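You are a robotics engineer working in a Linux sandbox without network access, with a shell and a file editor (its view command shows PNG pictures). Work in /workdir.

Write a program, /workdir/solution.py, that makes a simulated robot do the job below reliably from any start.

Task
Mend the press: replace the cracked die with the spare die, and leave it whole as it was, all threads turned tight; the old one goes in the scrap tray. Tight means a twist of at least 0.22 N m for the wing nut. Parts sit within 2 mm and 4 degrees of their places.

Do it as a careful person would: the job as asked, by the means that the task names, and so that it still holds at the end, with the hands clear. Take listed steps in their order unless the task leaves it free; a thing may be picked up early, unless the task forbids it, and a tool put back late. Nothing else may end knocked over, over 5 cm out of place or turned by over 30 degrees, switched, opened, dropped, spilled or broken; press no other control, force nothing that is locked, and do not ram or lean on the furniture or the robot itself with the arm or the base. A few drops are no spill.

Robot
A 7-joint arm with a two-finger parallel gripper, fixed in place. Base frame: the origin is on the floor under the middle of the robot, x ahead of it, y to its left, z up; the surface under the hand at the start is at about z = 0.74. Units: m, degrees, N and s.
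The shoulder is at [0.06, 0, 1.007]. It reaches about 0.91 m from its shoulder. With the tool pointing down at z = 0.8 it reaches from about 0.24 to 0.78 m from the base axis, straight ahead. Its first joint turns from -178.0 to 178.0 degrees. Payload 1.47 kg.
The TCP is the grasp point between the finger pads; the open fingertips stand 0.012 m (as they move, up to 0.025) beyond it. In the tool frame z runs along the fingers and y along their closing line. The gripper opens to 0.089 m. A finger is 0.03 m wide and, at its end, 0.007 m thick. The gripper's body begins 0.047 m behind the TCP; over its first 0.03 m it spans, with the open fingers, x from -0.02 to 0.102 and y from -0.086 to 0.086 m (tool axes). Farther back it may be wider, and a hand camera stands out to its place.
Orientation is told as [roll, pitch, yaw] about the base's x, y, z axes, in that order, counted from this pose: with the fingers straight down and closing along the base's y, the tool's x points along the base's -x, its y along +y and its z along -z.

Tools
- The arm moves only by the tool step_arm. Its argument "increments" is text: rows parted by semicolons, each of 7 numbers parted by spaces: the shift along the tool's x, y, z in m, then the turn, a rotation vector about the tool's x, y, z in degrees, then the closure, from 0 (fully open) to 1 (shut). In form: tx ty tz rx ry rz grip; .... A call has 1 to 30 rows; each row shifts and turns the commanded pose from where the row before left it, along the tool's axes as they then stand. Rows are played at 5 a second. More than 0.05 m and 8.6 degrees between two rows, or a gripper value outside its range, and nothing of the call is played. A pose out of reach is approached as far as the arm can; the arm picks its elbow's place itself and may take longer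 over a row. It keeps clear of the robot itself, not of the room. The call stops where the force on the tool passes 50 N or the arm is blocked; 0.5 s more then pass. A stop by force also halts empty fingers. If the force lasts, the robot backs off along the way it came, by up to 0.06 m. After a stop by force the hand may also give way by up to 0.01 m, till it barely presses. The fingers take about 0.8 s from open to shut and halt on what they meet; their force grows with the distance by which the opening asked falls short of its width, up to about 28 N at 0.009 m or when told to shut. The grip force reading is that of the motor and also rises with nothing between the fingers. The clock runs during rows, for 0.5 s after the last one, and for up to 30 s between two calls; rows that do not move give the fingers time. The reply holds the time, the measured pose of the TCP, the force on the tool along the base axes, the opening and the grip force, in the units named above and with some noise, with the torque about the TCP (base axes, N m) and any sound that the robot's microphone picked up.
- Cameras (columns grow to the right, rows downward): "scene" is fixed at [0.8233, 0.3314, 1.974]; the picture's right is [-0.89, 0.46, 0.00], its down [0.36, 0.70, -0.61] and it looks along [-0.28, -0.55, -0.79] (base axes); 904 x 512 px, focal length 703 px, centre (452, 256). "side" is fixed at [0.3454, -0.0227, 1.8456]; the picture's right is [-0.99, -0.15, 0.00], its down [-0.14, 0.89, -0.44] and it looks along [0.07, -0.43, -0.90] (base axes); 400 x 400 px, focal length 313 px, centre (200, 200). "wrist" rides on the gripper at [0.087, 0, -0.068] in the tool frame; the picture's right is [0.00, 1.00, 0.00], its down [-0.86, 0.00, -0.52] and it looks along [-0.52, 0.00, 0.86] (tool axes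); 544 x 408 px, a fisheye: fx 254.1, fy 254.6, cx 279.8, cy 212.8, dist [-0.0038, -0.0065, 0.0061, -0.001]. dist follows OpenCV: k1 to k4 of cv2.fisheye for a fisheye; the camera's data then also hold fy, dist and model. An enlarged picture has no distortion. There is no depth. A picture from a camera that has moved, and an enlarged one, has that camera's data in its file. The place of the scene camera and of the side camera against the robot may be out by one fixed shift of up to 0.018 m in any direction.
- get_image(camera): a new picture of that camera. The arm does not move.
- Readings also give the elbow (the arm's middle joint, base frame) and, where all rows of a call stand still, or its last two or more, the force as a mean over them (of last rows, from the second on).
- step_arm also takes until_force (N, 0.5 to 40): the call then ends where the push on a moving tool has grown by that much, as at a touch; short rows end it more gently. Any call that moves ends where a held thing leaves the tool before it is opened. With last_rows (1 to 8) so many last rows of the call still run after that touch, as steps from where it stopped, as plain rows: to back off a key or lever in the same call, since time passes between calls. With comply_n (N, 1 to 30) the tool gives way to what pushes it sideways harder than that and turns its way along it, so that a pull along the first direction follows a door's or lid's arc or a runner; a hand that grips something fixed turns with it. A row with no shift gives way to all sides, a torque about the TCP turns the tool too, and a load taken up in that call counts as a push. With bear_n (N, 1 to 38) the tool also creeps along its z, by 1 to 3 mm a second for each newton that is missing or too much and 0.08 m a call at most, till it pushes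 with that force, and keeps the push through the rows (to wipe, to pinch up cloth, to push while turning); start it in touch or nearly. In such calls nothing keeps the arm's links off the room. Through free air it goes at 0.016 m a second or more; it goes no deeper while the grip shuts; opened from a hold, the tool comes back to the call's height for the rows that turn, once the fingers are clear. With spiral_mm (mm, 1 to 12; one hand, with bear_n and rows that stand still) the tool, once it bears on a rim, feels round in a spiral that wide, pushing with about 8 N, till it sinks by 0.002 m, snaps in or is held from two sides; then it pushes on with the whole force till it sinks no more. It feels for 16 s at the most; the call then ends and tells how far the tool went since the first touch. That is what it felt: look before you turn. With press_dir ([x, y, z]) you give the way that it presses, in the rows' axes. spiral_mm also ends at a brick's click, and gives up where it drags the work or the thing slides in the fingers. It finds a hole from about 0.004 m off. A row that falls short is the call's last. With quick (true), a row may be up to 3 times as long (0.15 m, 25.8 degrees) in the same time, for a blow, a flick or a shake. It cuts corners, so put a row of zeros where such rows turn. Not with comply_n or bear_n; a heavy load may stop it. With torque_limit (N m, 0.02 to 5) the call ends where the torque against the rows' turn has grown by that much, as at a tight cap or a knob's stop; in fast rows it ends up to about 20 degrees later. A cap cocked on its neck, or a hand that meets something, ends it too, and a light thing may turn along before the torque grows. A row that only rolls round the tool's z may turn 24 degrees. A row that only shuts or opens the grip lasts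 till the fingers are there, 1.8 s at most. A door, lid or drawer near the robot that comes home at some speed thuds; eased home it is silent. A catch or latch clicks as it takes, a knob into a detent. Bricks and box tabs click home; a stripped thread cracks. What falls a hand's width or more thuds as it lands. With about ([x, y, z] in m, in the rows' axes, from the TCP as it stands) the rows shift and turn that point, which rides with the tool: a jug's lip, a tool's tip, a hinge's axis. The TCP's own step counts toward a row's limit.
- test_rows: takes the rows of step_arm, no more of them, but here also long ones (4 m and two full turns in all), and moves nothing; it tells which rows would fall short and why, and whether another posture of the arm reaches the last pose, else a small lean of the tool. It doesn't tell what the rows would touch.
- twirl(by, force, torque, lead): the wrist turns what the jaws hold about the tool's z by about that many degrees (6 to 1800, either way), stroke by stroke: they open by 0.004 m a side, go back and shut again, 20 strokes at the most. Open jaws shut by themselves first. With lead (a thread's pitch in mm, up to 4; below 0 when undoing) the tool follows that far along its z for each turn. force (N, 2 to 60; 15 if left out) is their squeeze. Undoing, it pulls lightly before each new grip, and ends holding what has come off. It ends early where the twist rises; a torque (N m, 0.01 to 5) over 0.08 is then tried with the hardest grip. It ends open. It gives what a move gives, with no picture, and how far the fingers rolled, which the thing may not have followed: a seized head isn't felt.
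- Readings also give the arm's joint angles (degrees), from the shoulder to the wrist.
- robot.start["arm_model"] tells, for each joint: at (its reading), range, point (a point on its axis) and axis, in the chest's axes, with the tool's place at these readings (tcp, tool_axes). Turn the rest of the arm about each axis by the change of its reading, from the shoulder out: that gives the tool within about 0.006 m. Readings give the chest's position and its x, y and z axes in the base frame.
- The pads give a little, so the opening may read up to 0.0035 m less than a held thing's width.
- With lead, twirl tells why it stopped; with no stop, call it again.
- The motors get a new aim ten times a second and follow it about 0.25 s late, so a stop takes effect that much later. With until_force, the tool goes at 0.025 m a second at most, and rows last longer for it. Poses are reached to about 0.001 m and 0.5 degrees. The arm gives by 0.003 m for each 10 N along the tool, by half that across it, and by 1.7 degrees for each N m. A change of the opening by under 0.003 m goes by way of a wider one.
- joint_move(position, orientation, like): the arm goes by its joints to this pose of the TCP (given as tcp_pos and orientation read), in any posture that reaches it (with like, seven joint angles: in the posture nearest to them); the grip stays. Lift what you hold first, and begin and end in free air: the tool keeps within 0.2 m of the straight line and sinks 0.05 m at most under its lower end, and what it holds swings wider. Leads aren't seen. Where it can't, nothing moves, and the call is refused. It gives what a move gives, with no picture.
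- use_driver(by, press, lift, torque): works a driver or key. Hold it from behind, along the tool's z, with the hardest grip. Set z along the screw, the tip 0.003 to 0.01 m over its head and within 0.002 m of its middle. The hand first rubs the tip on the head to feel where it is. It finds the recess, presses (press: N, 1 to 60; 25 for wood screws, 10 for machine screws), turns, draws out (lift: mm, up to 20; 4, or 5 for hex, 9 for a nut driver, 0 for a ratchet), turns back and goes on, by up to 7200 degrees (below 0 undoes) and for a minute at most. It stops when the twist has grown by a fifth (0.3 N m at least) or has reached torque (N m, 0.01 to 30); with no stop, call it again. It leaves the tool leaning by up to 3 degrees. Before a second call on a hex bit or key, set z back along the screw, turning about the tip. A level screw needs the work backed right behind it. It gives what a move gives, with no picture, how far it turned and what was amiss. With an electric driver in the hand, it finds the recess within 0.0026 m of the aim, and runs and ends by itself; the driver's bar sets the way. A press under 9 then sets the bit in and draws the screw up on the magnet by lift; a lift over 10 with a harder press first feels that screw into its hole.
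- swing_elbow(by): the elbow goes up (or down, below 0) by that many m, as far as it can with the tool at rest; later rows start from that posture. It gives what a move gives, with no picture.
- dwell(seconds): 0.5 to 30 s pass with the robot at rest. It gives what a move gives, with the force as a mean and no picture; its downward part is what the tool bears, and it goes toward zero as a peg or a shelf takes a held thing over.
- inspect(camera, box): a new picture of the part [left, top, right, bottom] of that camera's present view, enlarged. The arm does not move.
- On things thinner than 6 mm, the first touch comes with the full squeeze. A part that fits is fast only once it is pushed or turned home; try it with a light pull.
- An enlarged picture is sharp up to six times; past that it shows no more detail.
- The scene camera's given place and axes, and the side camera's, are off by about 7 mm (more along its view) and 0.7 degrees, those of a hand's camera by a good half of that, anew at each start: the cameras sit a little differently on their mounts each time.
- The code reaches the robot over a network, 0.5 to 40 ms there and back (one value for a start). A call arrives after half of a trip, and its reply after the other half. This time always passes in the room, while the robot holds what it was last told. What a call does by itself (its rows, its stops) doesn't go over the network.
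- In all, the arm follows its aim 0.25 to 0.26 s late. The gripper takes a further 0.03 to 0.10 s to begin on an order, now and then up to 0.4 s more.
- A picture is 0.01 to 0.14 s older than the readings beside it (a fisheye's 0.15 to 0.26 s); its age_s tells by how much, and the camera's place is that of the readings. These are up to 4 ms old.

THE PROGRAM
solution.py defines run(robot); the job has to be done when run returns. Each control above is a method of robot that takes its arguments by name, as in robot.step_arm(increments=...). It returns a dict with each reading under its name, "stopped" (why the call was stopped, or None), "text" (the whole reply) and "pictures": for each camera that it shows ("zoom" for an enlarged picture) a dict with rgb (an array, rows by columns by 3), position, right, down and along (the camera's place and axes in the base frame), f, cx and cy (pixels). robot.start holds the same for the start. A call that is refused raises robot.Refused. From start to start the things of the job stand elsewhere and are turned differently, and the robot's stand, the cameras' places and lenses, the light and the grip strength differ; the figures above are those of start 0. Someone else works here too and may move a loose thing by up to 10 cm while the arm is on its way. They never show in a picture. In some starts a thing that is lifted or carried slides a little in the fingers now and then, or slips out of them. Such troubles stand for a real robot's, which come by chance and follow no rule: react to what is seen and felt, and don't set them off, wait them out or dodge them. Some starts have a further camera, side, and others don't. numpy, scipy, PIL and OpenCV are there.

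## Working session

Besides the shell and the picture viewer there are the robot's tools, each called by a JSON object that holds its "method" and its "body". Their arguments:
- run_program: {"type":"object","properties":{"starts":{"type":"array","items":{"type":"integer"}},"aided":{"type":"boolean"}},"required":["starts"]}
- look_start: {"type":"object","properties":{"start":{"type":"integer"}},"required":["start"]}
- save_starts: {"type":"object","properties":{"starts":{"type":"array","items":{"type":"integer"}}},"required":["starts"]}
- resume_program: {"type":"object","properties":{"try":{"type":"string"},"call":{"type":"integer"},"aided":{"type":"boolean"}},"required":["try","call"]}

Start 0 reads:
t: 0.0
tcp_pos: [-0.0004, -0.4232, 1.1617]
orientation: [0.0, 0.0, 0.0]
contact_force: [-0.9, -1.0, -0.2]
moment: [0.02, 0.01, 0.04]
opening: 0.0889
gripper_force: 0.0
joint angles: [-98.0, -7.0, -0.1, 92.5, 0.0, 94.5, 81.9]
elbow: [0.0551, -0.0164, 1.3074]
chest position: [0.0001, 0.0001, 1.0072]
chest axes: [[1.0, -0.0002, 0.0], [0.0002, 1.0, 0.0], [0.0, 0.0, 1.0]]
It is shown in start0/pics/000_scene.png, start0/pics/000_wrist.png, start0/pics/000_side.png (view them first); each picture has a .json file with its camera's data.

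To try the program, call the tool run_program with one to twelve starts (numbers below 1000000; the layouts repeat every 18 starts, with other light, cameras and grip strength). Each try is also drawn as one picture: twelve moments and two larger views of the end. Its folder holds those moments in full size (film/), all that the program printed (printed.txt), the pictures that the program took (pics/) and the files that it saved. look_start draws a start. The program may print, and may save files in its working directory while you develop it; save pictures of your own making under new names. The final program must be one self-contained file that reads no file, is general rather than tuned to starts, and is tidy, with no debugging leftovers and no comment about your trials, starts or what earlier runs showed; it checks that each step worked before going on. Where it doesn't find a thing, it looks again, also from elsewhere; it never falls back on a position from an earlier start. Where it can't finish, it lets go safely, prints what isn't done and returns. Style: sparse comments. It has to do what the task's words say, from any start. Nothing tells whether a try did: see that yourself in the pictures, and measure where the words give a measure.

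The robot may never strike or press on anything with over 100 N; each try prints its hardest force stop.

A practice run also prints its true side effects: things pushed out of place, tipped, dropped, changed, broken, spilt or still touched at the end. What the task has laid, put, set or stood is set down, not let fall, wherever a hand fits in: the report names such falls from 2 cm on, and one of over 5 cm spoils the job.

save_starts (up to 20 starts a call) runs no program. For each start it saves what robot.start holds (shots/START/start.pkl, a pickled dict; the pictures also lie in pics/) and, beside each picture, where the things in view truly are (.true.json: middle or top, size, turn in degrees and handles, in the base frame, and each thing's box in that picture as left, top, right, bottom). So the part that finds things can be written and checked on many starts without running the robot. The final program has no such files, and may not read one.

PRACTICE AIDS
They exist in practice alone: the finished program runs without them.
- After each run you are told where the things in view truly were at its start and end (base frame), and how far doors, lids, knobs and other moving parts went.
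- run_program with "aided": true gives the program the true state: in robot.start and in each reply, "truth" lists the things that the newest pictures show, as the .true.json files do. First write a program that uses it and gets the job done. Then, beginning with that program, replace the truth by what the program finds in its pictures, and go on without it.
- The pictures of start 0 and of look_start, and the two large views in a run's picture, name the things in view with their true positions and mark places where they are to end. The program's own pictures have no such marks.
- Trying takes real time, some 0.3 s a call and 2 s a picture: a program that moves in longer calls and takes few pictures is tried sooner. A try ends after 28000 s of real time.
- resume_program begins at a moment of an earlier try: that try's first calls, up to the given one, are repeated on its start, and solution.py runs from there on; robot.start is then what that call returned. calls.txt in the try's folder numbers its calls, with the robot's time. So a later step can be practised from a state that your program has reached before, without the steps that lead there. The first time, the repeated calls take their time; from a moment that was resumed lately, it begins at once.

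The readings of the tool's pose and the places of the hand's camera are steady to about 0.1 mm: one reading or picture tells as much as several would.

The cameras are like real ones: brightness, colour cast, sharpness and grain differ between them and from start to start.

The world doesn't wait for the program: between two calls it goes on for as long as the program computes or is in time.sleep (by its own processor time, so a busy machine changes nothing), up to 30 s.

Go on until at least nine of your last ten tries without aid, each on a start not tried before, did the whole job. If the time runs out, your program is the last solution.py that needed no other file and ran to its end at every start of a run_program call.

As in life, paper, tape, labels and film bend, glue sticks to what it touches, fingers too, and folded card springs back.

```bash
cd /workdir; ls -laR . | head -50; cat start0/pics/*.json; nproc; free -g; python3 -V
```

```text
.:
total 16
drwxr-xr-x  4 agent agent 4096 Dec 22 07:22 .
drwxr-xr-x 22 root  root  4096 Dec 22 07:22 ..
drwxr-xr-x  2 agent agent 4096 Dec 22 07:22 pics
drwxr-xr-x  3 agent agent 4096 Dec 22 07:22 start0

./pics:
total 8
drwxr-xr-x 2 agent agent 4096 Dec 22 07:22 .
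drwxr-xr-x 4 agent agent 4096 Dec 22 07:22 ..

./start0:
total 12
drwxr-xr-x 3 agent agent 4096 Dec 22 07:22 .
drwxr-xr-x 4 agent agent 4096 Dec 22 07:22 ..
drwxr-xr-x 2 agent agent 4096 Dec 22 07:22 pics

./start0/pics:
total 1136
drwxr-xr-x 2 agent agent   4096 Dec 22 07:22 .
drwxr-xr-x 3 agent agent   4096 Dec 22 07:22 ..
-rw-r--r-- 1 agent agent    197 Jan  1  1970 000_scene.json
-rw-r--r-- 1 agent agent 612789 Jan  1  1970 000_scene.png
-rw-r--r-- 1 agent agent    199 Jan  1  1970 000_side.json
-rw-r--r-- 1 agent agent 240666 Jan  1  1970 000_side.png
-rw-r--r-- 1 agent agent    275 Jan  1  1970 000_wrist.json
-rw-r--r-- 1 agent agent 285236 Jan  1  1970 000_wrist.png
{"position": [0.8233, 0.3314, 1.974], "right": [-0.8898, 0.4563, 0.0], "down": [0.3602, 0.7025, -0.6138], "along": [-0.2801, -0.5462, -0.7894], "f": 703.4, "cx": 452.0, "cy": 256.0, "age_s": 0.097}{"position": [0.3454, -0.0227, 1.8456], "right": [-0.9879, -0.1548, 0.0], "down": [-0.1393, 0.8887, -0.4368], "along": [0.0676, -0.4315, -0.8996], "f": 313.3, "cx": 200.0, "cy": 200.0, "age_s": 0.08}{"position": [-0.0868, -0.4238, 1.2293], "right": [0.0008, 1.0, 0.0002], "down": [0.8556, -0.0008, 0.5178], "along": [0.5178, -0.0003, -0.8556], "f": 254.1, "cx": 279.8, "cy": 212.8, "fy": 254.6, "dist": [-0.0038, -0.0065, 0.0061, -0.001], "model": "fisheye", "age_s": 0.201}2
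               total        used        free      shared  buff/cache   available
Mem:               3           0           3           0           0           3
Swap:              0           0           0
Python 3.13.15
```

View /workdir/start0/pics/000_scene.png

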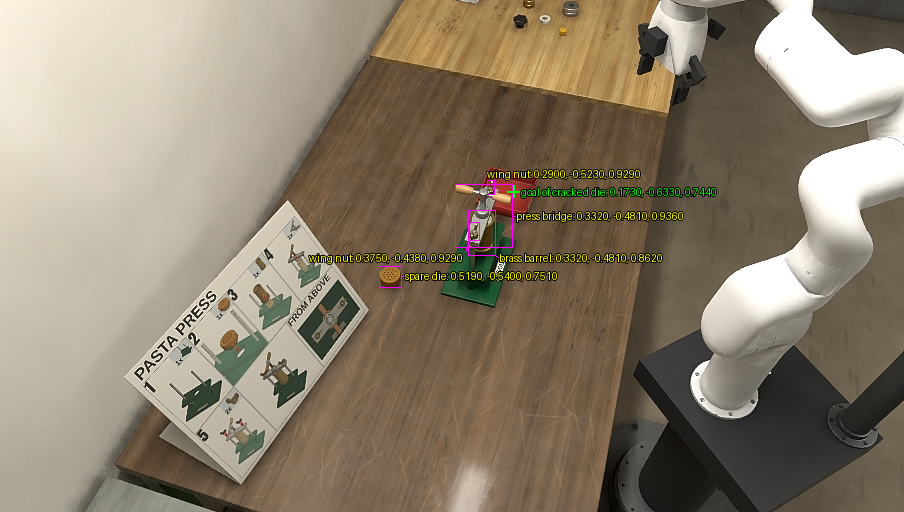

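View /workdir/start0/pics/000_wrist.png

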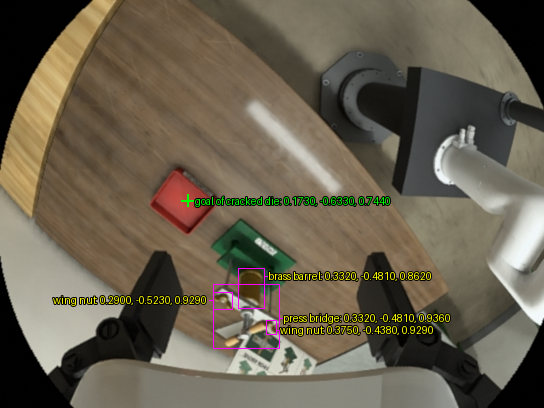

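View /workdir/start0/pics/000_side.png

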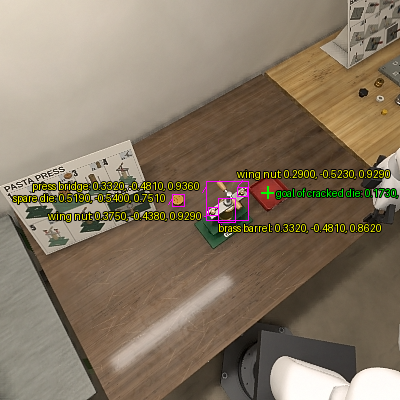

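{"method": "save_starts", "body": {"starts": [0,1,2,3,4,5,6,7,8,9,10,11,12,13,14,15,16,17]}}

```text
shots/0: start.pkl, pics/000_scene.true.json, pics/000_wrist.true.json, pics/000_side.true.json
shots/1: start.pkl, pics/000_scene.true.json, pics/000_wrist.true.json, pics/000_side.true.json
shots/2: start.pkl, pics/000_scene.true.json, pics/000_wrist.true.json, pics/000_side.true.json
shots/3: start.pkl, pics/000_scene.true.json, pics/000_wrist.true.json, pics/000_side.true.json
shots/4: start.pkl, pics/000_scene.true.json, pics/000_wrist.true.json, pics/000_side.true.json
shots/5: start.pkl, pics/000_scene.true.json, pics/000_wrist.true.json, pics/000_side.true.json
shots/6: start.pkl, pics/000_scene.true.json, pics/000_wrist.true.json, pics/000_side.true.json
shots/7: start.pkl, pics/000_scene.true.json, pics/000_wrist.true.json, pics/000_side.true.json
shots/8: start.pkl, pics/000_scene.true.json, pics/000_wrist.true.json, pics/000_side.true.json
shots/9: start.pkl, pics/000_scene.true.json, pics/000_wrist.true.json, pics/000_side.true.json
shots/10: start.pkl, pics/000_scene.true.json, pics/000_wrist.true.json, pics/000_side.true.json
shots/11: start.pkl, pics/000_scene.true.json, pics/000_wrist.true.json, pics/000_side.true.json
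shots/12: start.pkl, pics/000_scene.true.json, pics/000_wrist.true.json, pics/000_side.true.json
shots/13: start.pkl, pics/000_scene.true.json, pics/000_wrist.true.json, pics/000_side.true.json
shots/14: start.pkl, pics/000_scene.true.json, pics/000_wrist.true.json, pics/000_side.true.json
shots/15: start.pkl, pics/000_scene.true.json, pics/000_wrist.true.json, pics/000_side.true.json
shots/16: start.pkl, pics/000_scene.true.json, pics/000_wrist.true.json, pics/000_side.true.json
shots/17: start.pkl, pics/000_scene.true.json, pics/000_wrist.true.json, pics/000_side.true.json
```

```bash
cd /workdir; ls -R shots | head -40; cat shots/0/pics/*scene.true.json; python3 -c "
import pickle
d=pickle.load(open('shots/0/start.pkl','rb'))
for k,v in d.items():
    if k!='pictures': print(k,':',v)
    else:
        for c,p in v.items(): print(c,{a:(b if a!='rgb' else b.shape) for a,b in p.items()})
"; pip list 2>/dev/null
```

```text
shots:
0
1
10
11
12
13
14
15
16
17
2
3
4
5
6
7
8
9

shots/0:
pics
start.pkl

shots/0/pics:
000_scene.json
000_scene.png
000_scene.true.json
000_side.json
000_side.png
000_side.true.json
000_wrist.json
000_wrist.png
000_wrist.true.json

shots/1:
pics
start.pkl

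shots/1/pics:
{"time_s": 0.0, "things": [{"name": "spare die", "centre": [0.519, -0.54, 0.751], "size": [0.046, 0.046, 0.022], "yaw": -83.0, "tilt": 0, "foot_top_z": [0.74, 0.762], "box": [379, 266, 401, 287]}, {"name": "brass barrel", "centre": [0.332, -0.481, 0.862], "size": [0.054, 0.054, 0.088], "yaw": -135.0, "tilt": 0, "foot_top_z": [0.818, 0.906], "box": [468, 210, 495, 255]}, {"name": "press bridge", "centre": [0.332, -0.481, 0.936], "size": [0.15, 0.112, 0.097], "yaw": -135.0, "tilt": 0, "foot_top_z": [0.888, 0.985], "box": [455, 184, 512, 247]}, {"name": "wing nut", "centre": [0.375, -0.438, 0.929], "size": [0.039, 0.018, 0.022], "yaw": -135.0, "tilt": 0, "foot_top_z": [0.918, 0.939], "box": [469, 222, 479, 240]}, {"name": "wing nut", "centre": [0.29, -0.523, 0.929], "size": [0.039, 0.018, 0.022], "yaw": -135.0, "tilt": 0, "foot_top_z": [0.918, 0.939], "box": [487, 180, 494, 194]}, {"name": "scrap tray", "top": [0.173, -0.633, 0.744], "size": [0.114, 0.114], "yaw": -135.0}]}stopped : None
text : t: 0.0
tcp_pos: [-0.0004, -0.4232, 1.1617]
orientation: [0.0, 0.0, 0.0]
contact_force: [-0.9, -1.0, -0.2]
moment: [0.02, 0.01, 0.04]
opening: 0.0889
gripper_force: 0.0
joint angles: [-98.0, -7.0, -0.1, 92.5, 0.0, 94.5, 81.9]
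elbow: [0.0551, -0.0164, 1.3074]
chest position: [0.0001, 0.0001, 1.0072]
chest axes: [[1.0, -0.0002, 0.0], [0.0002, 1.0, 0.0], [0.0, 0.0, 1.0]]
t : 0.0
tcp_pos : [-0.0004, -0.4232, 1.1617]
orientation : [0.0, 0.0, 0.0]
contact_force : [-0.9, -1.0, -0.2]
moment : [0.02, 0.01, 0.04]
opening : 0.0889
gripper_force : 0.0
joint angles : [-98.0, -7.0, -0.1, 92.5, 0.0, 94.5, 81.9]
elbow : [0.0551, -0.0164, 1.3074]
chest position : [0.0001, 0.0001, 1.0072]
chest axes : [[1.0, -0.0002, 0.0], [0.0002, 1.0, 0.0], [0.0, 0.0, 1.0]]
scene {'position': array([0.8233, 0.3314, 1.974 ]), 'right': array([-0.8898,  0.4563,  0.    ]), 'down': array([ 0.3602,  0.7025, -0.6138]), 'along': array([-0.2801, -0.5462, -0.7894]), 'f': 703.4, 'cx': 452.0, 'cy': 256.0, 'age_s': 0.097, 'rgb': (512, 904, 3)}
wrist {'position': array([-0.0868, -0.4238,  1.2293]), 'right': array([8.e-04, 1.e+00, 2.e-04]), 'down': array([ 8.556e-01, -8.000e-04,  5.178e-01]), 'along': array([ 5.178e-01, -3.000e-04, -8.556e-01]), 'f': 254.1, 'cx': 279.8, 'cy': 212.8, 'fy': 254.6, 'dist': array([-0.0038, -0.0065,  0.0061, -0.001 ]), 'model': 'fisheye', 'age_s': 0.201, 'rgb': (408, 544, 3)}
side {'position': array([ 0.3454, -0.0227,  1.8456]), 'right': array([-0.9879, -0.1548,  0.    ]), 'down': array([-0.1393,  0.8887, -0.4368]), 'along': array([ 0.0676, -0.4315, -0.8996]), 'f': 313.3, 'cx': 200.0, 'cy': 200.0, 'age_s': 0.08, 'rgb': (400, 400, 3)}
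arm_model : {'at': [-97.97, -7.03, -0.14, 92.51, -0.02, 94.53, 81.9], 'range': [[-175.0, 175.0], [-116.0, 118.0], [-175.0, 175.0], [-3.0, 181.0], [-175.0, 175.0], [-95.0, 178.0], [-175.0, 175.0]], 'point': [[0.06, 0.0, 0.0], [0.06, 0.0, 0.0], [0.065, 0.0355, 0.2908], [0.0576, -0.0161, 0.2972], [0.0103, -0.348, 0.4015], [0.0103, -0.348, 0.4015], [-0.0004, -0.4233, 0.3045]], 'axis': [[0.0, 0.0, 1.0], [0.9903, -0.1386, 0.0], [0.017, 0.1213, 0.9925], [0.99, -0.141, 0.0003], [-0.1406, -0.9869, 0.0789], [0.99, -0.1411, -0.0001], [-0.0001, 0.0, -1.0]], 'slides': [False, False, False, False, False, False, False], 'tcp': [-0.0004, -0.4232, 0.1547], 'tool_axes': [[-1.0, 0.0002, 0.0001], [0.0002, 1.0, 0.0], [-0.0001, 0.0, -1.0]]}
```

```bash
cd /workdir; python3 -c "
import pickle,json,numpy as np
from PIL import Image
ims=[];ws=[]
for s in range(18):
    d=pickle.load(open(f'shots/{s}/start.pkl','rb'))
    print(s,d['tcp_pos'],d['orientation'],d['joint angles'],d['chest position'],d['arm_model']['point'][0],list(d['pictures']), d['pictures']['scene']['position'],d['pictures']['scene']['f'],d['pictures']['scene']['rgb'].shape,d['pictures']['wrist']['rgb'].shape,d['pictures']['wrist']['f'])
    t=json.load(open(f'shots/{s}/pics/000_scene.true.json'))
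    for th in t['things']: print('    ',th['name'],th.get('centre',th.get('top')),th['size'],th['yaw'],th.get('foot_top_z'))
    ims.append(Image.fromarray(d['pictures']['scene']['rgb']).resize((678,384)))
    ws.append(Image.fromarray(d['pictures']['wrist']['rgb']))
for k in range(2):
    M=Image.new('RGB',(678*3,384*3))
    for i in range(9): M.paste(ims[k*9+i],(678*(i%3),384*(i//3)))
    M.save(f'/tmp/scenes{k}.png')
"
```

```text
0 [-0.0004, -0.4232, 1.1617] [0.0, 0.0, 0.0] [-98.0, -7.0, -0.1, 92.5, 0.0, 94.5, 81.9] [0.0001, 0.0001, 1.0072] [0.06, 0.0, 0.0] ['scene', 'wrist', 'side'] [0.8233 0.3314 1.974 ] 703.4 (512, 904, 3) (408, 544, 3) 254.1
     spare die [0.519, -0.54, 0.751] [0.046, 0.046, 0.022] -83.0 [0.74, 0.762]
     brass barrel [0.332, -0.481, 0.862] [0.054, 0.054, 0.088] -135.0 [0.818, 0.906]
     press bridge [0.332, -0.481, 0.936] [0.15, 0.112, 0.097] -135.0 [0.888, 0.985]
     wing nut [0.375, -0.438, 0.929] [0.039, 0.018, 0.022] -135.0 [0.918, 0.939]
     wing nut [0.29, -0.523, 0.929] [0.039, 0.018, 0.022] -135.0 [0.918, 0.939]
     scrap tray [0.173, -0.633, 0.744] [0.114, 0.114] -135.0 None
1 [0.0064, -0.4187, 1.1234] [0.0, 0.0, 0.0] [-97.2, -10.0, 0.0, 101.9, 0.0, 88.0, 82.7] [0.0, -0.0, 1.007] [0.06, 0.0, 0.0] ['scene', 'wrist', 'side'] [0.9368 0.4557 1.6203] 703.4 (512, 904, 3) (408, 544, 3) 254.1
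     spare die [0.618, -0.457, 0.751] [0.046, 0.046, 0.022] 43.0 [0.74, 0.762]
     brass barrel [0.438, -0.516, 0.862] [0.054, 0.054, 0.088] -135.0 [0.818, 0.906]
     press bridge [0.438, -0.516, 0.936] [0.15, 0.112, 0.097] -135.0 [0.888, 0.985]
     wing nut [0.481, -0.474, 0.929] [0.039, 0.018, 0.022] -135.0 [0.918, 0.939]
     wing nut [0.396, -0.559, 0.929] [0.039, 0.018, 0.022] -135.0 [0.918, 0.939]
     scrap tray [0.279, -0.668, 0.744] [0.114, 0.114] -135.0 None
2 [0.2103, -0.3863, 1.1069] [0.0, 0.0, 0.0] [-68.6, -11.9, -0.1, 106.6, 0.0, 85.3, 111.3] [-0.0, 0.0, 1.0069] [0.06, 0.0, 0.0] ['scene', 'wrist', 'side'] [0.8336 0.6251 1.6204] 703.4 (512, 904, 3) (408, 544, 3) 254.1
     spare die [0.487, -0.262, 0.751] [0.046, 0.046, 0.022] 121.0 [0.74, 0.762]
     brass barrel [0.403, -0.41, 0.862] [0.054, 0.054, 0.088] -135.0 [0.818, 0.906]
     press bridge [0.403, -0.41, 0.936] [0.15, 0.112, 0.097] -135.0 [0.888, 0.985]
     wing nut [0.445, -0.368, 0.929] [0.039, 0.018, 0.022] -135.0 [0.918, 0.939]
     wing nut [0.361, -0.453, 0.929] [0.039, 0.018, 0.022] -135.0 [0.918, 0.939]
     scrap tray [0.244, -0.562, 0.744] [0.114, 0.114] -135.0 None
     press stand [0.403, -0.41, 0.836] [0.19, 0.12, 0.191] -135.0 [0.74, 0.931]
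     scrap tray [0.244, -0.562, 0.755] [0.12, 0.12, 0.03] -135.0 [0.74, 0.77]
3 [0.3459, -0.3051, 1.1512] [0.0, 0.0, 0.0] [-24.0, -10.2, -19.9, 96.8, -3.4, 92.8, 136.2] [0.0001, 0.0, 1.007] [0.06, 0.0, 0.0] ['scene', 'wrist', 'side'] [1.1513 0.4706 1.6714] 703.4 (512, 904, 3) (408, 544, 3) 254.1
     spare die [0.467, -0.307, 0.751] [0.046, 0.046, 0.022] 22.0 [0.74, 0.762]
     brass barrel [0.474, -0.481, 0.862] [0.054, 0.054, 0.088] -135.0 [0.818, 0.906]
     press bridge [0.474, -0.481, 0.936] [0.15, 0.112, 0.097] -135.0 [0.888, 0.985]
     wing nut [0.516, -0.439, 0.929] [0.039, 0.018, 0.022] -135.0 [0.918, 0.939]
     wing nut [0.431, -0.523, 0.929] [0.039, 0.018, 0.022] -135.0 [0.918, 0.939]
     scrap tray [0.315, -0.633, 0.744] [0.114, 0.114] -135.0 None
     press stand [0.474, -0.481, 0.836] [0.19, 0.12, 0.191] -135.0 [0.74, 0.931]
4 [0.0867, -0.3995, 1.1403] [0.0, 0.0, 0.0] [-85.6, -13.4, -0.5, 102.5, -0.1, 90.9, 93.9] [0.0001, 0.0, 1.007] [0.06, 0.0, 0.0] ['scene', 'wrist', 'side'] [0.7937 0.1277 1.5936] 598.3 (512, 904, 3) (408, 544, 3) 254.1
     spare die [0.51, -0.311, 0.751] [0.046, 0.046, 0.022] -116.0 [0.74, 0.762]
     brass barrel [0.368, -0.446, 0.862] [0.054, 0.054, 0.088] -135.0 [0.818, 0.906]
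     press bridge [0.368, -0.446, 0.936] [0.15, 0.112, 0.097] -135.0 [0.888, 0.985]
     wing nut [0.41, -0.403, 0.929] [0.039, 0.018, 0.022] -135.0 [0.918, 0.939]
     wing nut [0.325, -0.488, 0.929] [0.039, 0.018, 0.022] -135.0 [0.918, 0.939]
     scrap tray [0.208, -0.598, 0.744] [0.114, 0.114] -135.0 None
5 [0.3891, -0.2504, 1.1104] [0.0, 0.0, 0.0] [-33.5, -12.0, -3.3, 106.1, -0.7, 85.9, 143.3] [0.0002, -0.0, 1.007] [0.06, 0.0, 0.0] ['scene', 'wrist', 'side'] [0.5585 0.7049 1.5486] 703.4 (512, 904, 3) (408, 544, 3) 254.1
     spare die [0.692, -0.288, 0.751] [0.046, 0.046, 0.022] 108.0 [0.74, 0.762]
     brass barrel [0.474, -0.41, 0.862] [0.054, 0.054, 0.088] -135.0 [0.818, 0.906]
     press bridge [0.474, -0.41, 0.936] [0.15, 0.112, 0.097] -135.0 [0.888, 0.985]
     wing nut [0.516, -0.368, 0.929] [0.039, 0.018, 0.022] -135.0 [0.918, 0.939]
     wing nut [0.431, -0.453, 0.929] [0.039, 0.018, 0.022] -135.0 [0.918, 0.939]
     cracked die [0.474, -0.41, 0.815] [0.046, 0.046, 0.022] -135.0 [0.804, 0.826]
     scrap tray [0.315, -0.562, 0.744] [0.114, 0.114] -135.0 None
     press stand [0.474, -0.41, 0.836] [0.19, 0.12, 0.191] -135.0 [0.74, 0.931]
6 [0.3468, -0.3065, 1.1126] [0.0, 0.0, 0.0] [-22.7, -11.6, -21.1, 104.5, -4.2, 86.4, 136.8] [0.0001, 0.0001, 1.0071] [0.06, 0.0, 0.0] ['scene', 'wrist', 'side'] [-0.1105 -0.5299  1.6472] 538.9 (512, 904, 3) (408, 544, 3) 254.1
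     spare die [0.493, -0.294, 0.751] [0.046, 0.046, 0.022] 43.0 [0.74, 0.762]
     brass barrel [0.368, -0.446, 0.862] [0.054, 0.054, 0.088] -135.0 [0.818, 0.906]
     press bridge [0.368, -0.446, 0.936] [0.15, 0.112, 0.097] -135.0 [0.888, 0.985]
     wing nut [0.41, -0.403, 0.929] [0.039, 0.018, 0.022] -135.0 [0.918, 0.939]
     wing nut [0.325, -0.488, 0.929] [0.039, 0.018, 0.022] -135.0 [0.918, 0.939]
     scrap tray [0.208, -0.598, 0.744] [0.114, 0.114] -135.0 None
     press stand [0.368, -0.446, 0.836] [0.19, 0.12, 0.191] -135.0 [0.74, 0.931]
7 [0.4316, -0.0701, 1.1212] [0.0, 0.0, 0.1] [-93.0, -43.1, 52.0, 107.7, 33.1, 100.3, 136.6] [-0.0001, -0.0002, 1.0071] [0.06, 0.0, 0.0] ['scene', 'wrist', 'side'] [0.0687 0.7201 1.6165] 703.4 (512, 904, 3) (408, 544, 3) 254.1
     spare die [0.442, 0.239, 0.751] [0.046, 0.046, 0.022] -84.0 [0.74, 0.762]
     brass barrel [0.525, 0.045, 0.862] [0.054, 0.054, 0.088] -90.0 [0.818, 0.906]
     press bridge [0.525, 0.045, 0.936] [0.15, 0.112, 0.097] -90.0 [0.888, 0.985]
     wing nut [0.525, 0.105, 0.929] [0.039, 0.018, 0.022] -90.0 [0.918, 0.939]
     wing nut [0.525, -0.015, 0.929] [0.039, 0.018, 0.022] -90.0 [0.918, 0.939]
     scrap tray [0.52, -0.175, 0.744] [0.114, 0.114] -90.0 None
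     press stand [0.525, 0.045, 0.836] [0.19, 0.12, 0.191] -90.0 [0.74, 0.931]
     scrap tray [0.52, -0.175, 0.755] [0.12, 0.12, 0.03] -90.0 [0.74, 0.77]
8 [0.2621, -0.3334, 1.1504] [0.0, 0.0, 0.0] [-58.8, -14.9, 0.0, 102.2, 0.0, 92.7, 121.2] [0.0001, 0.0, 1.0071] [0.06, 0.0, 0.0] ['scene', 'wrist', 'side'] [-0.3887 -0.3287  1.445 ] 677.5 (512, 904, 3) (408, 544, 3) 254.1
     spare die [0.403, -0.351, 0.751] [0.046, 0.046, 0.022] 33.0 [0.74, 0.762]
     brass barrel [0.332, -0.481, 0.862] [0.054, 0.054, 0.088] -135.0 [0.818, 0.906]
     press bridge [0.332, -0.481, 0.936] [0.15, 0.112, 0.097] -135.0 [0.888, 0.985]
     wing nut [0.375, -0.438, 0.929] [0.039, 0.018, 0.022] -135.0 [0.918, 0.939]
     wing nut [0.29, -0.523, 0.929] [0.039, 0.018, 0.022] -135.0 [0.918, 0.939]
     cracked die [0.332, -0.481, 0.815] [0.046, 0.046, 0.022] -135.0 [0.804, 0.826]
     scrap tray [0.173, -0.633, 0.744] [0.114, 0.114] -135.0 None
     press stand [0.332, -0.481, 0.836] [0.19, 0.12, 0.191] -135.0 [0.74, 0.931]
9 [0.0834, -0.4952, 1.1323] [0.0, 0.0, 0.0] [-86.4, 5.3, -1.0, 83.5, 0.1, 91.3, 92.6] [0.0, 0.0001, 1.0069] [0.06, 0.0, 0.0] ['scene', 'wrist', 'side'] [0.7489 0.8398 1.6097] 703.4 (512, 904, 3) (408, 544, 3) 254.1
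     spare die [0.432, -0.158, 0.751] [0.046, 0.046, 0.022] -45.0 [0.74, 0.762]
     brass barrel [0.403, -0.41, 0.862] [0.054, 0.054, 0.088] -135.0 [0.818, 0.906]
     press bridge [0.403, -0.41, 0.936] [0.15, 0.112, 0.097] -135.0 [0.888, 0.985]
     wing nut [0.445, -0.368, 0.929] [0.039, 0.018, 0.022] -135.0 [0.918, 0.939]
     wing nut [0.361, -0.453, 0.929] [0.039, 0.018, 0.022] -135.0 [0.918, 0.939]
     scrap tray [0.244, -0.562, 0.744] [0.114, 0.114] -135.0 None
     scrap tray [0.244, -0.562, 0.755] [0.12, 0.12, 0.03] -135.0 [0.74, 0.77]
10 [0.2143, -0.3732, 1.1711] [-0.1, 0.0, -0.1] [-67.4, -11.1, -0.2, 95.1, 0.0, 96.0, 112.5] [-0.0001, 0.0, 1.007] [0.06, 0.0, 0.0] ['scene', 'wrist', 'side'] [-0.864  -0.6089  1.8476] 703.4 (512, 904, 3) (408, 544, 3) 254.1
     spare die [0.663, -0.32, 0.751] [0.046, 0.046, 0.022] 6.0 [0.74, 0.762]
     brass barrel [0.474, -0.481, 0.862] [0.054, 0.054, 0.088] -135.0 [0.818, 0.906]
     press bridge [0.474, -0.481, 0.936] [0.15, 0.112, 0.097] -135.0 [0.888, 0.985]
     wing nut [0.516, -0.439, 0.929] [0.039, 0.018, 0.022] -135.0 [0.918, 0.939]
     wing nut [0.431, -0.523, 0.929] [0.039, 0.018, 0.022] -135.0 [0.918, 0.939]
     scrap tray [0.315, -0.633, 0.744] [0.114, 0.114] -135.0 None
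11 [0.4079, -0.1844, 1.1229] [0.0, 0.0, 0.0] [-41.0, -15.7, 10.8, 107.2, 2.9, 88.2, 149.3] [-0.0002, -0.0001, 1.0069] [0.06, 0.0, 0.0] ['scene', 'wrist', 'side'] [-0.1399 -0.7055  1.5547] 605.8 (512, 904, 3) (408, 544, 3) 254.1
     spare die [0.534, -0.37, 0.751] [0.046, 0.046, 0.022] 57.0 [0.74, 0.762]
     brass barrel [0.438, -0.516, 0.862] [0.054, 0.054, 0.088] -135.0 [0.818, 0.906]
     press bridge [0.438, -0.516, 0.936] [0.15, 0.112, 0.097] -135.0 [0.888, 0.985]
     wing nut [0.481, -0.474, 0.929] [0.039, 0.018, 0.022] -135.0 [0.918, 0.939]
     wing nut [0.396, -0.559, 0.929] [0.039, 0.018, 0.022] -135.0 [0.918, 0.939]
     scrap tray [0.279, -0.668, 0.744] [0.114, 0.114] -135.0 None
12 [0.3888, -0.0453, 1.1522] [0.0, 0.0, -0.1] [-81.6, -44.2, 42.0, 108.8, 28.9, 105.1, 139.5] [0.0002, 0.0001, 1.007] [0.06, 0.0, 0.0] ['scene', 'wrist', 'side'] [0.6493 0.4835 1.4551] 703.4 (512, 904, 3) (408, 544, 3) 254.1
     spare die [0.626, -0.361, 0.751] [0.046, 0.046, 0.022] -174.0 [0.74, 0.762]
     brass barrel [0.403, -0.41, 0.862] [0.054, 0.054, 0.088] -135.0 [0.818, 0.906]
     press bridge [0.403, -0.41, 0.936] [0.15, 0.112, 0.097] -135.0 [0.888, 0.985]
     wing nut [0.445, -0.368, 0.929] [0.039, 0.018, 0.022] -135.0 [0.918, 0.939]
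     wing nut [0.361, -0.453, 0.929] [0.039, 0.018, 0.022] -135.0 [0.918, 0.939]
     cracked die [0.403, -0.41, 0.815] [0.046, 0.046, 0.022] -135.0 [0.804, 0.826]
     scrap tray [0.244, -0.562, 0.744] [0.114, 0.114] -135.0 None
13 [0.2027, -0.3668, 1.1313] [0.0, 0.0, 0.0] [-67.8, -15.1, -0.8, 105.6, -0.2, 89.5, 111.5] [0.0, -0.0, 1.007] [0.06, 0.0, 0.0] ['scene', 'wrist', 'side'] [0.433  0.2981 1.4977] 703.4 (512, 904, 3) (408, 544, 3) 254.1
     spare die [0.582, -0.272, 0.751] [0.046, 0.046, 0.022] -110.0 [0.74, 0.762]
     brass barrel [0.438, -0.375, 0.862] [0.054, 0.054, 0.088] -135.0 [0.818, 0.906]
     press bridge [0.438, -0.375, 0.936] [0.15, 0.112, 0.097] -135.0 [0.888, 0.985]
     wing nut [0.481, -0.332, 0.929] [0.039, 0.018, 0.022] -135.0 [0.918, 0.939]
     wing nut [0.396, -0.417, 0.929] [0.039, 0.018, 0.022] -135.0 [0.918, 0.939]
     scrap tray [0.279, -0.527, 0.744] [0.114, 0.114] -135.0 None
     scrap tray [0.279, -0.527, 0.755] [0.12, 0.12, 0.03] -135.0 [0.74, 0.77]
     press stand [0.438, -0.375, 0.836] [0.19, 0.12, 0.191] -135.0 [0.74, 0.931]
14 [0.1602, -0.4921, 1.0984] [0.0, 0.0, 0.0] [-77.9, 5.2, -0.6, 89.1, 0.0, 85.7, 101.5] [0.0, 0.0, 1.007] [0.06, 0.0, 0.0] ['scene', 'wrist', 'side'] [0.4772 0.456  1.8852] 703.4 (512, 904, 3) (408, 544, 3) 254.1
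     spare die [0.517, -0.319, 0.751] [0.046, 0.046, 0.022] 18.0 [0.74, 0.762]
     brass barrel [0.438, -0.445, 0.862] [0.054, 0.054, 0.088] -135.0 [0.818, 0.906]
     press bridge [0.438, -0.445, 0.936] [0.15, 0.112, 0.097] -135.0 [0.888, 0.985]
     wing nut [0.481, -0.403, 0.929] [0.039, 0.018, 0.022] -135.0 [0.918, 0.939]
     wing nut [0.396, -0.488, 0.929] [0.039, 0.018, 0.022] -135.0 [0.918, 0.939]
     scrap tray [0.279, -0.598, 0.744] [0.114, 0.114] -135.0 None
     scrap tray [0.279, -0.598, 0.755] [0.12, 0.12, 0.03] -135.0 [0.74, 0.77]
     press stand [0.438, -0.445, 0.836] [0.19, 0.12, 0.191] -135.0 [0.74, 0.931]
15 [0.3921, -0.268, 1.0929] [0.0, 0.0, 0.0] [-35.9, -9.9, -2.7, 106.9, -0.5, 83.0, 141.5] [0.0, -0.0, 1.007] [0.06, 0.0, 0.0] ['scene', 'wrist', 'side'] [-0.6729 -0.4219  1.8137] 703.4 (512, 904, 3) (408, 544, 3) 254.1
     spare die [0.165, -0.377, 0.751] [0.046, 0.046, 0.022] -139.0 [0.74, 0.762]
     brass barrel [0.368, -0.516, 0.862] [0.054, 0.054, 0.088] -135.0 [0.818, 0.906]
     press bridge [0.368, -0.516, 0.936] [0.15, 0.112, 0.097] -135.0 [0.888, 0.985]
     wing nut [0.41, -0.474, 0.929] [0.039, 0.018, 0.022] -135.0 [0.918, 0.939]
     wing nut [0.325, -0.559, 0.929] [0.039, 0.018, 0.022] -135.0 [0.918, 0.939]
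     scrap tray [0.208, -0.668, 0.744] [0.114, 0.114] -135.0 None
     press stand [0.368, -0.516, 0.836] [0.19, 0.12, 0.191] -135.0 [0.74, 0.931]
16 [0.0972, -0.4725, 1.1302] [0.0, 0.0, 0.0] [-84.0, 0.6, -1.5, 89.4, 0.0, 90.0, 94.5] [0.0001, -0.0002, 1.0069] [0.06, 0.0, 0.0] ['scene', 'wrist', 'side'] [0.6036 0.3341 1.6071] 679.6 (512, 904, 3) (408, 544, 3) 254.1
     spare die [0.438, -0.119, 0.751] [0.046, 0.046, 0.022] 55.0 [0.74, 0.762]
     brass barrel [0.438, -0.375, 0.862] [0.054, 0.054, 0.088] -135.0 [0.818, 0.906]
     press bridge [0.438, -0.375, 0.936] [0.15, 0.112, 0.097] -135.0 [0.888, 0.985]
     wing nut [0.481, -0.332, 0.929] [0.039, 0.018, 0.022] -135.0 [0.918, 0.939]
     wing nut [0.396, -0.417, 0.929] [0.039, 0.018, 0.022] -135.0 [0.918, 0.939]
     scrap tray [0.279, -0.527, 0.744] [0.114, 0.114] -135.0 None
     scrap tray [0.279, -0.527, 0.755] [0.12, 0.12, 0.03] -135.0 [0.74, 0.77]
17 [-0.0442, -0.3578, 1.1961] [0.0, 0.0, 0.0] [-105.2, -15.1, -0.8, 94.5, -0.2, 100.6, 74.0] [0.0, -0.0002, 1.0071] [0.06, 0.0, 0.0] ['scene', 'wrist', 'side'] [0.6428 0.2041 1.4116] 703.4 (512, 904, 3) (408, 544, 3) 254.1
     spare die [0.282, -0.371, 0.751] [0.046, 0.046, 0.022] 62.0 [0.74, 0.762]
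     brass barrel [0.332, -0.552, 0.862] [0.054, 0.054, 0.088] -135.0 [0.818, 0.906]
     press bridge [0.332, -0.552, 0.936] [0.15, 0.112, 0.097] -135.0 [0.888, 0.985]
     wing nut [0.375, -0.509, 0.929] [0.039, 0.018, 0.022] -135.0 [0.918, 0.939]
     wing nut [0.29, -0.594, 0.929] [0.039, 0.018, 0.022] -135.0 [0.918, 0.939]
     cracked die [0.332, -0.552, 0.815] [0.046, 0.046, 0.022] -135.0 [0.804, 0.826]
     scrap tray [0.173, -0.704, 0.744] [0.114, 0.114] -135.0 None
```

View /tmp/scenes0.png

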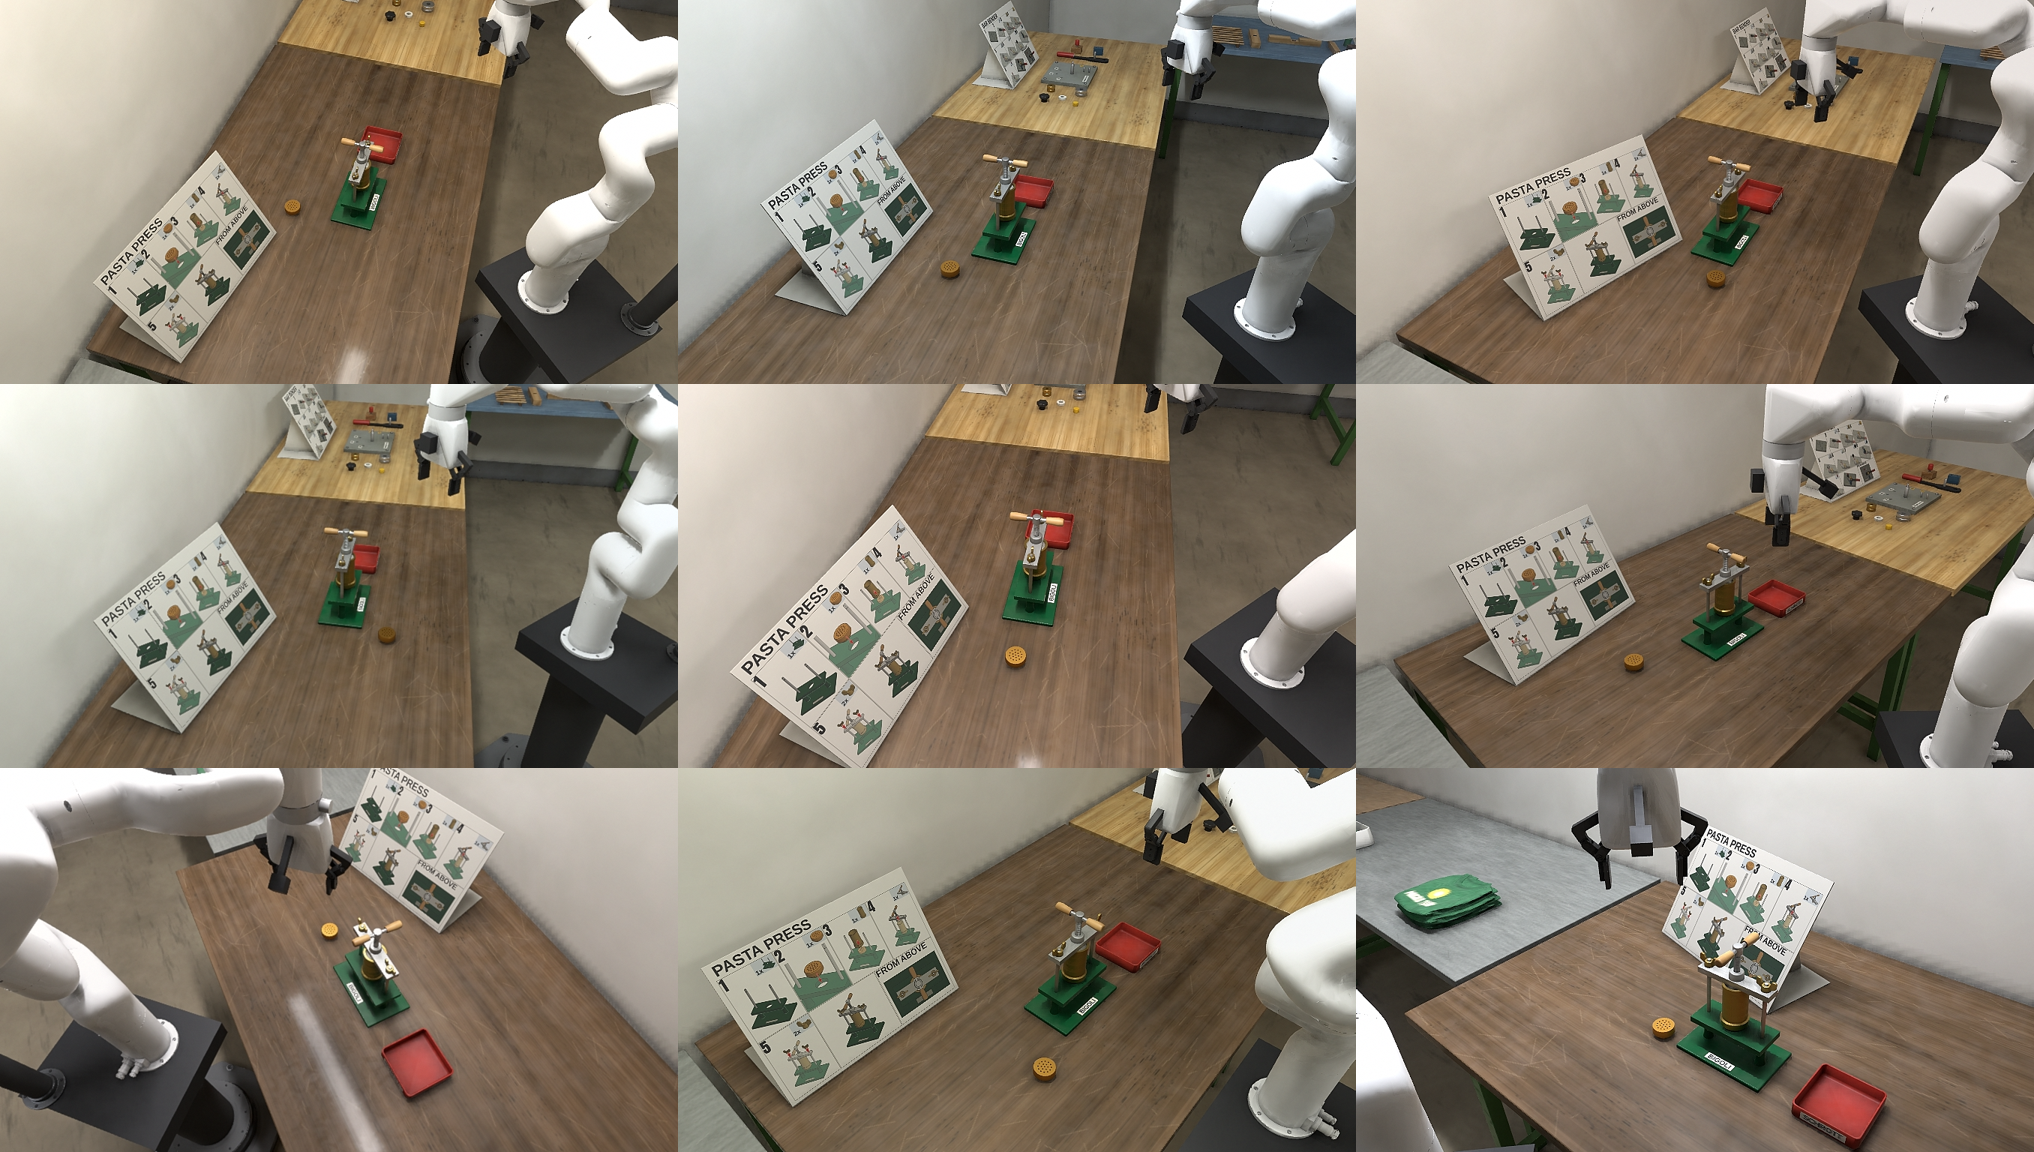

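View /tmp/scenes1.png

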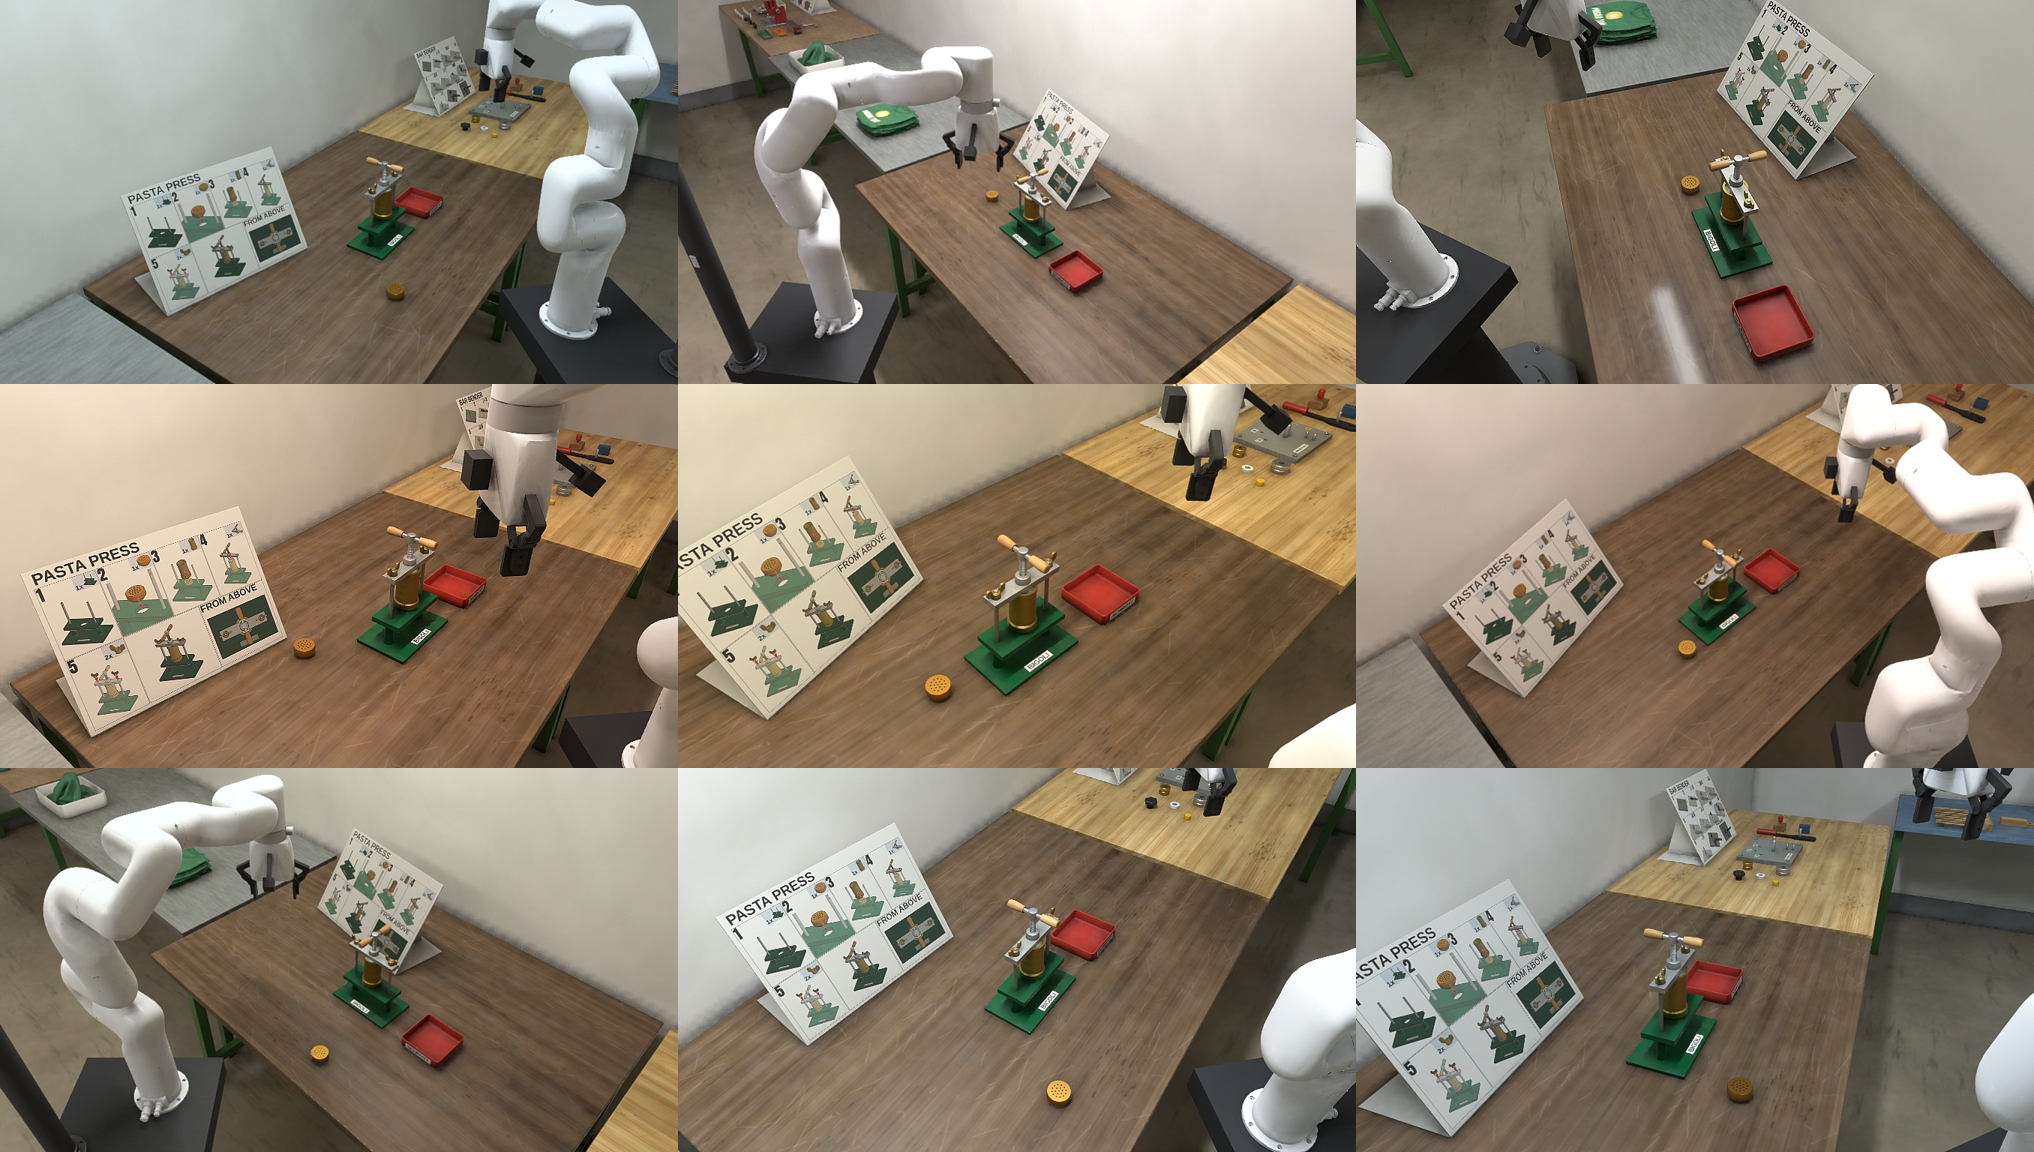

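```bash
cd /workdir; cat > solution.py <<'E'
import numpy as np
from PIL import Image
def run(robot):
    print(robot.start.get('truth'))
    for name,box in dict(card=[0,90,340,460],c1=[20,220,180,360],c2=[120,130,320,300],c3=[40,290,200,450],c4=[190,210,340,360],press=[360,180,560,430],top=[390,190,530,310],die=[310,370,390,440]).items():
        r=robot.inspect(camera='scene',box=box)
        print(name,r['text'],{k:(v if k!='rgb' else v.shape) for k,v in r['pictures']['zoom'].items()})
        Image.fromarray(r['pictures']['zoom']['rgb']).save(f'z_{name}.png')
E
```

```text
(no output)
```

{"method": "run_program", "body": {"starts": [13], "aided": true}}

```text
start 13: the program ran to its end; ended at 2 s after 8 calls; force stops 0; side effects: none; picture: runs/002_start13/film.png
truly, at the start (base frame, m): spare die middle [0.582, -0.272, 0.751], turned -110.0 degrees; brass barrel middle [0.438, -0.375, 0.862], turned -135.0 degrees; press bridge middle [0.438, -0.375, 0.936], turned -135.0 degrees; wing nut middle [0.481, -0.332, 0.929], turned -135.0 degrees; wing nut middle [0.396, -0.417, 0.929], turned -135.0 degrees; scrap tray top [0.279, -0.527, 0.744], turned -135.0 degrees; scrap tray middle [0.279, -0.527, 0.755], turned -135.0 degrees; press stand middle [0.438, -0.375, 0.836], turned -135.0 degrees
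truly, at the end (base frame, m): spare die middle [0.582, -0.272, 0.751], turned -110.0 degrees; brass barrel middle [0.438, -0.375, 0.862], turned -135.0 degrees; press bridge middle [0.438, -0.375, 0.936], turned -135.0 degrees; wing nut middle [0.481, -0.332, 0.929], turned -135.0 degrees; wing nut middle [0.396, -0.417, 0.929], turned -135.0 degrees; scrap tray top [0.279, -0.527, 0.744], turned -135.0 degrees; scrap tray middle [0.279, -0.527, 0.755], turned -135.0 degrees; press stand middle [0.438, -0.375, 0.836], turned -135.0 degrees
'tilt': 0, 'foot_top_z': [0.74, 0.931]}]
card 1.38 times; it has an f, cx and cy of its own {'position': array([0.433 , 0.2981, 1.4977]), 'right': array([-0.9992, -0.039 ,  0.    ]), 'down': array([-0.0248,  0.6355, -0.7717]), 'along': array([ 0.0301, -0.7711, -0.636 ]), 'f': 973.3, 'cx': 625.5, 'cy': 229.7, 'age_s': 0.048, 'rgb': (512, 904, 3)}
c1 3.66 times; it has an f, cx and cy of its own {'position': array([0.433 , 0.2981, 1.4977]), 'right': array([-0.9992, -0.039 ,  0.    ]), 'down': array([-0.0248,  0.6355, -0.7717]), 'along': array([ 0.0301, -0.7711, -0.636 ]), 'f': 2572.3, 'cx': 1653.0, 'cy': 131.7, 'age_s': 0.026, 'rgb': (512, 904, 3)}
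c2 3.01 times; it has an f, cx and cy of its own {'position': array([0.433 , 0.2981, 1.4977]), 'right': array([-0.9992, -0.039 ,  0.    ]), 'down': array([-0.0248,  0.6355, -0.7717]), 'along': array([ 0.0301, -0.7711, -0.636 ]), 'f': 2118.3, 'cx': 1150.7, 'cy': 379.5, 'age_s': 0.036, 'rgb': (512, 904, 3)}
c3 3.20 times; it has an f, cx and cy of its own {'position': array([0.433 , 0.2981, 1.4977]), 'right': array([-0.9992, -0.039 ,  0.    ]), 'down': array([-0.0248,  0.6355, -0.7717]), 'along': array([ 0.0301, -0.7711, -0.636 ]), 'f': 2250.7, 'cx': 1446.4, 'cy': -108.8, 'age_s': 0.03, 'rgb': (512, 904, 3)}
c4 3.41 times; it has an f, cx and cy of its own {'position': array([0.433 , 0.2981, 1.4977]), 'right': array([-0.9992, -0.039 ,  0.    ]), 'down': array([-0.0248,  0.6355, -0.7717]), 'along': array([ 0.0301, -0.7711, -0.636 ]), 'f': 2400.8, 'cx': 1090.3, 'cy': 157.0, 'age_s': 0.024, 'rgb': (512, 904, 3)}
press 2.05 times; it has an f, cx and cy of its own {'position': array([0.433 , 0.2981, 1.4977]), 'right': array([-0.9992, -0.039 ,  0.    ]), 'down': array([-0.0248,  0.6355, -0.7717]), 'along': array([ 0.0301, -0.7711, -0.636 ]), 'f': 1440.5, 'cx': 435.6, 'cy': 155.6, 'age_s': 0.042, 'rgb': (512, 904, 3)}
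top 4.27 times; it has an f, cx and cy of its own {'position': array([0.433 , 0.2981, 1.4977]), 'right': array([-0.9992, -0.039 ,  0.    ]), 'down': array([-0.0248,  0.6355, -0.7717]), 'along': array([ 0.0301, -0.7711, -0.636 ]), 'f': 3001.0, 'cx': 417.9, 'cy': 281.6, 'age_s': 0.022, 'rgb': (512, 904, 3)}
die 7.31 times; it has an f, cx and cy of its own {'position': array([0.433 , 0.2981, 1.4977]), 'right': array([-0.9992, -0.039 ,  0.    ]), 'down': array([-0.0248,  0.6355, -0.7717]), 'along': array([ 0.0301, -0.7711, -0.636 ]), 'f': 5144.5, 'cx': 1198.1, 'cy': -833.8, 'age_s': 0.02, 'rgb': (512, 904, 3)}
```

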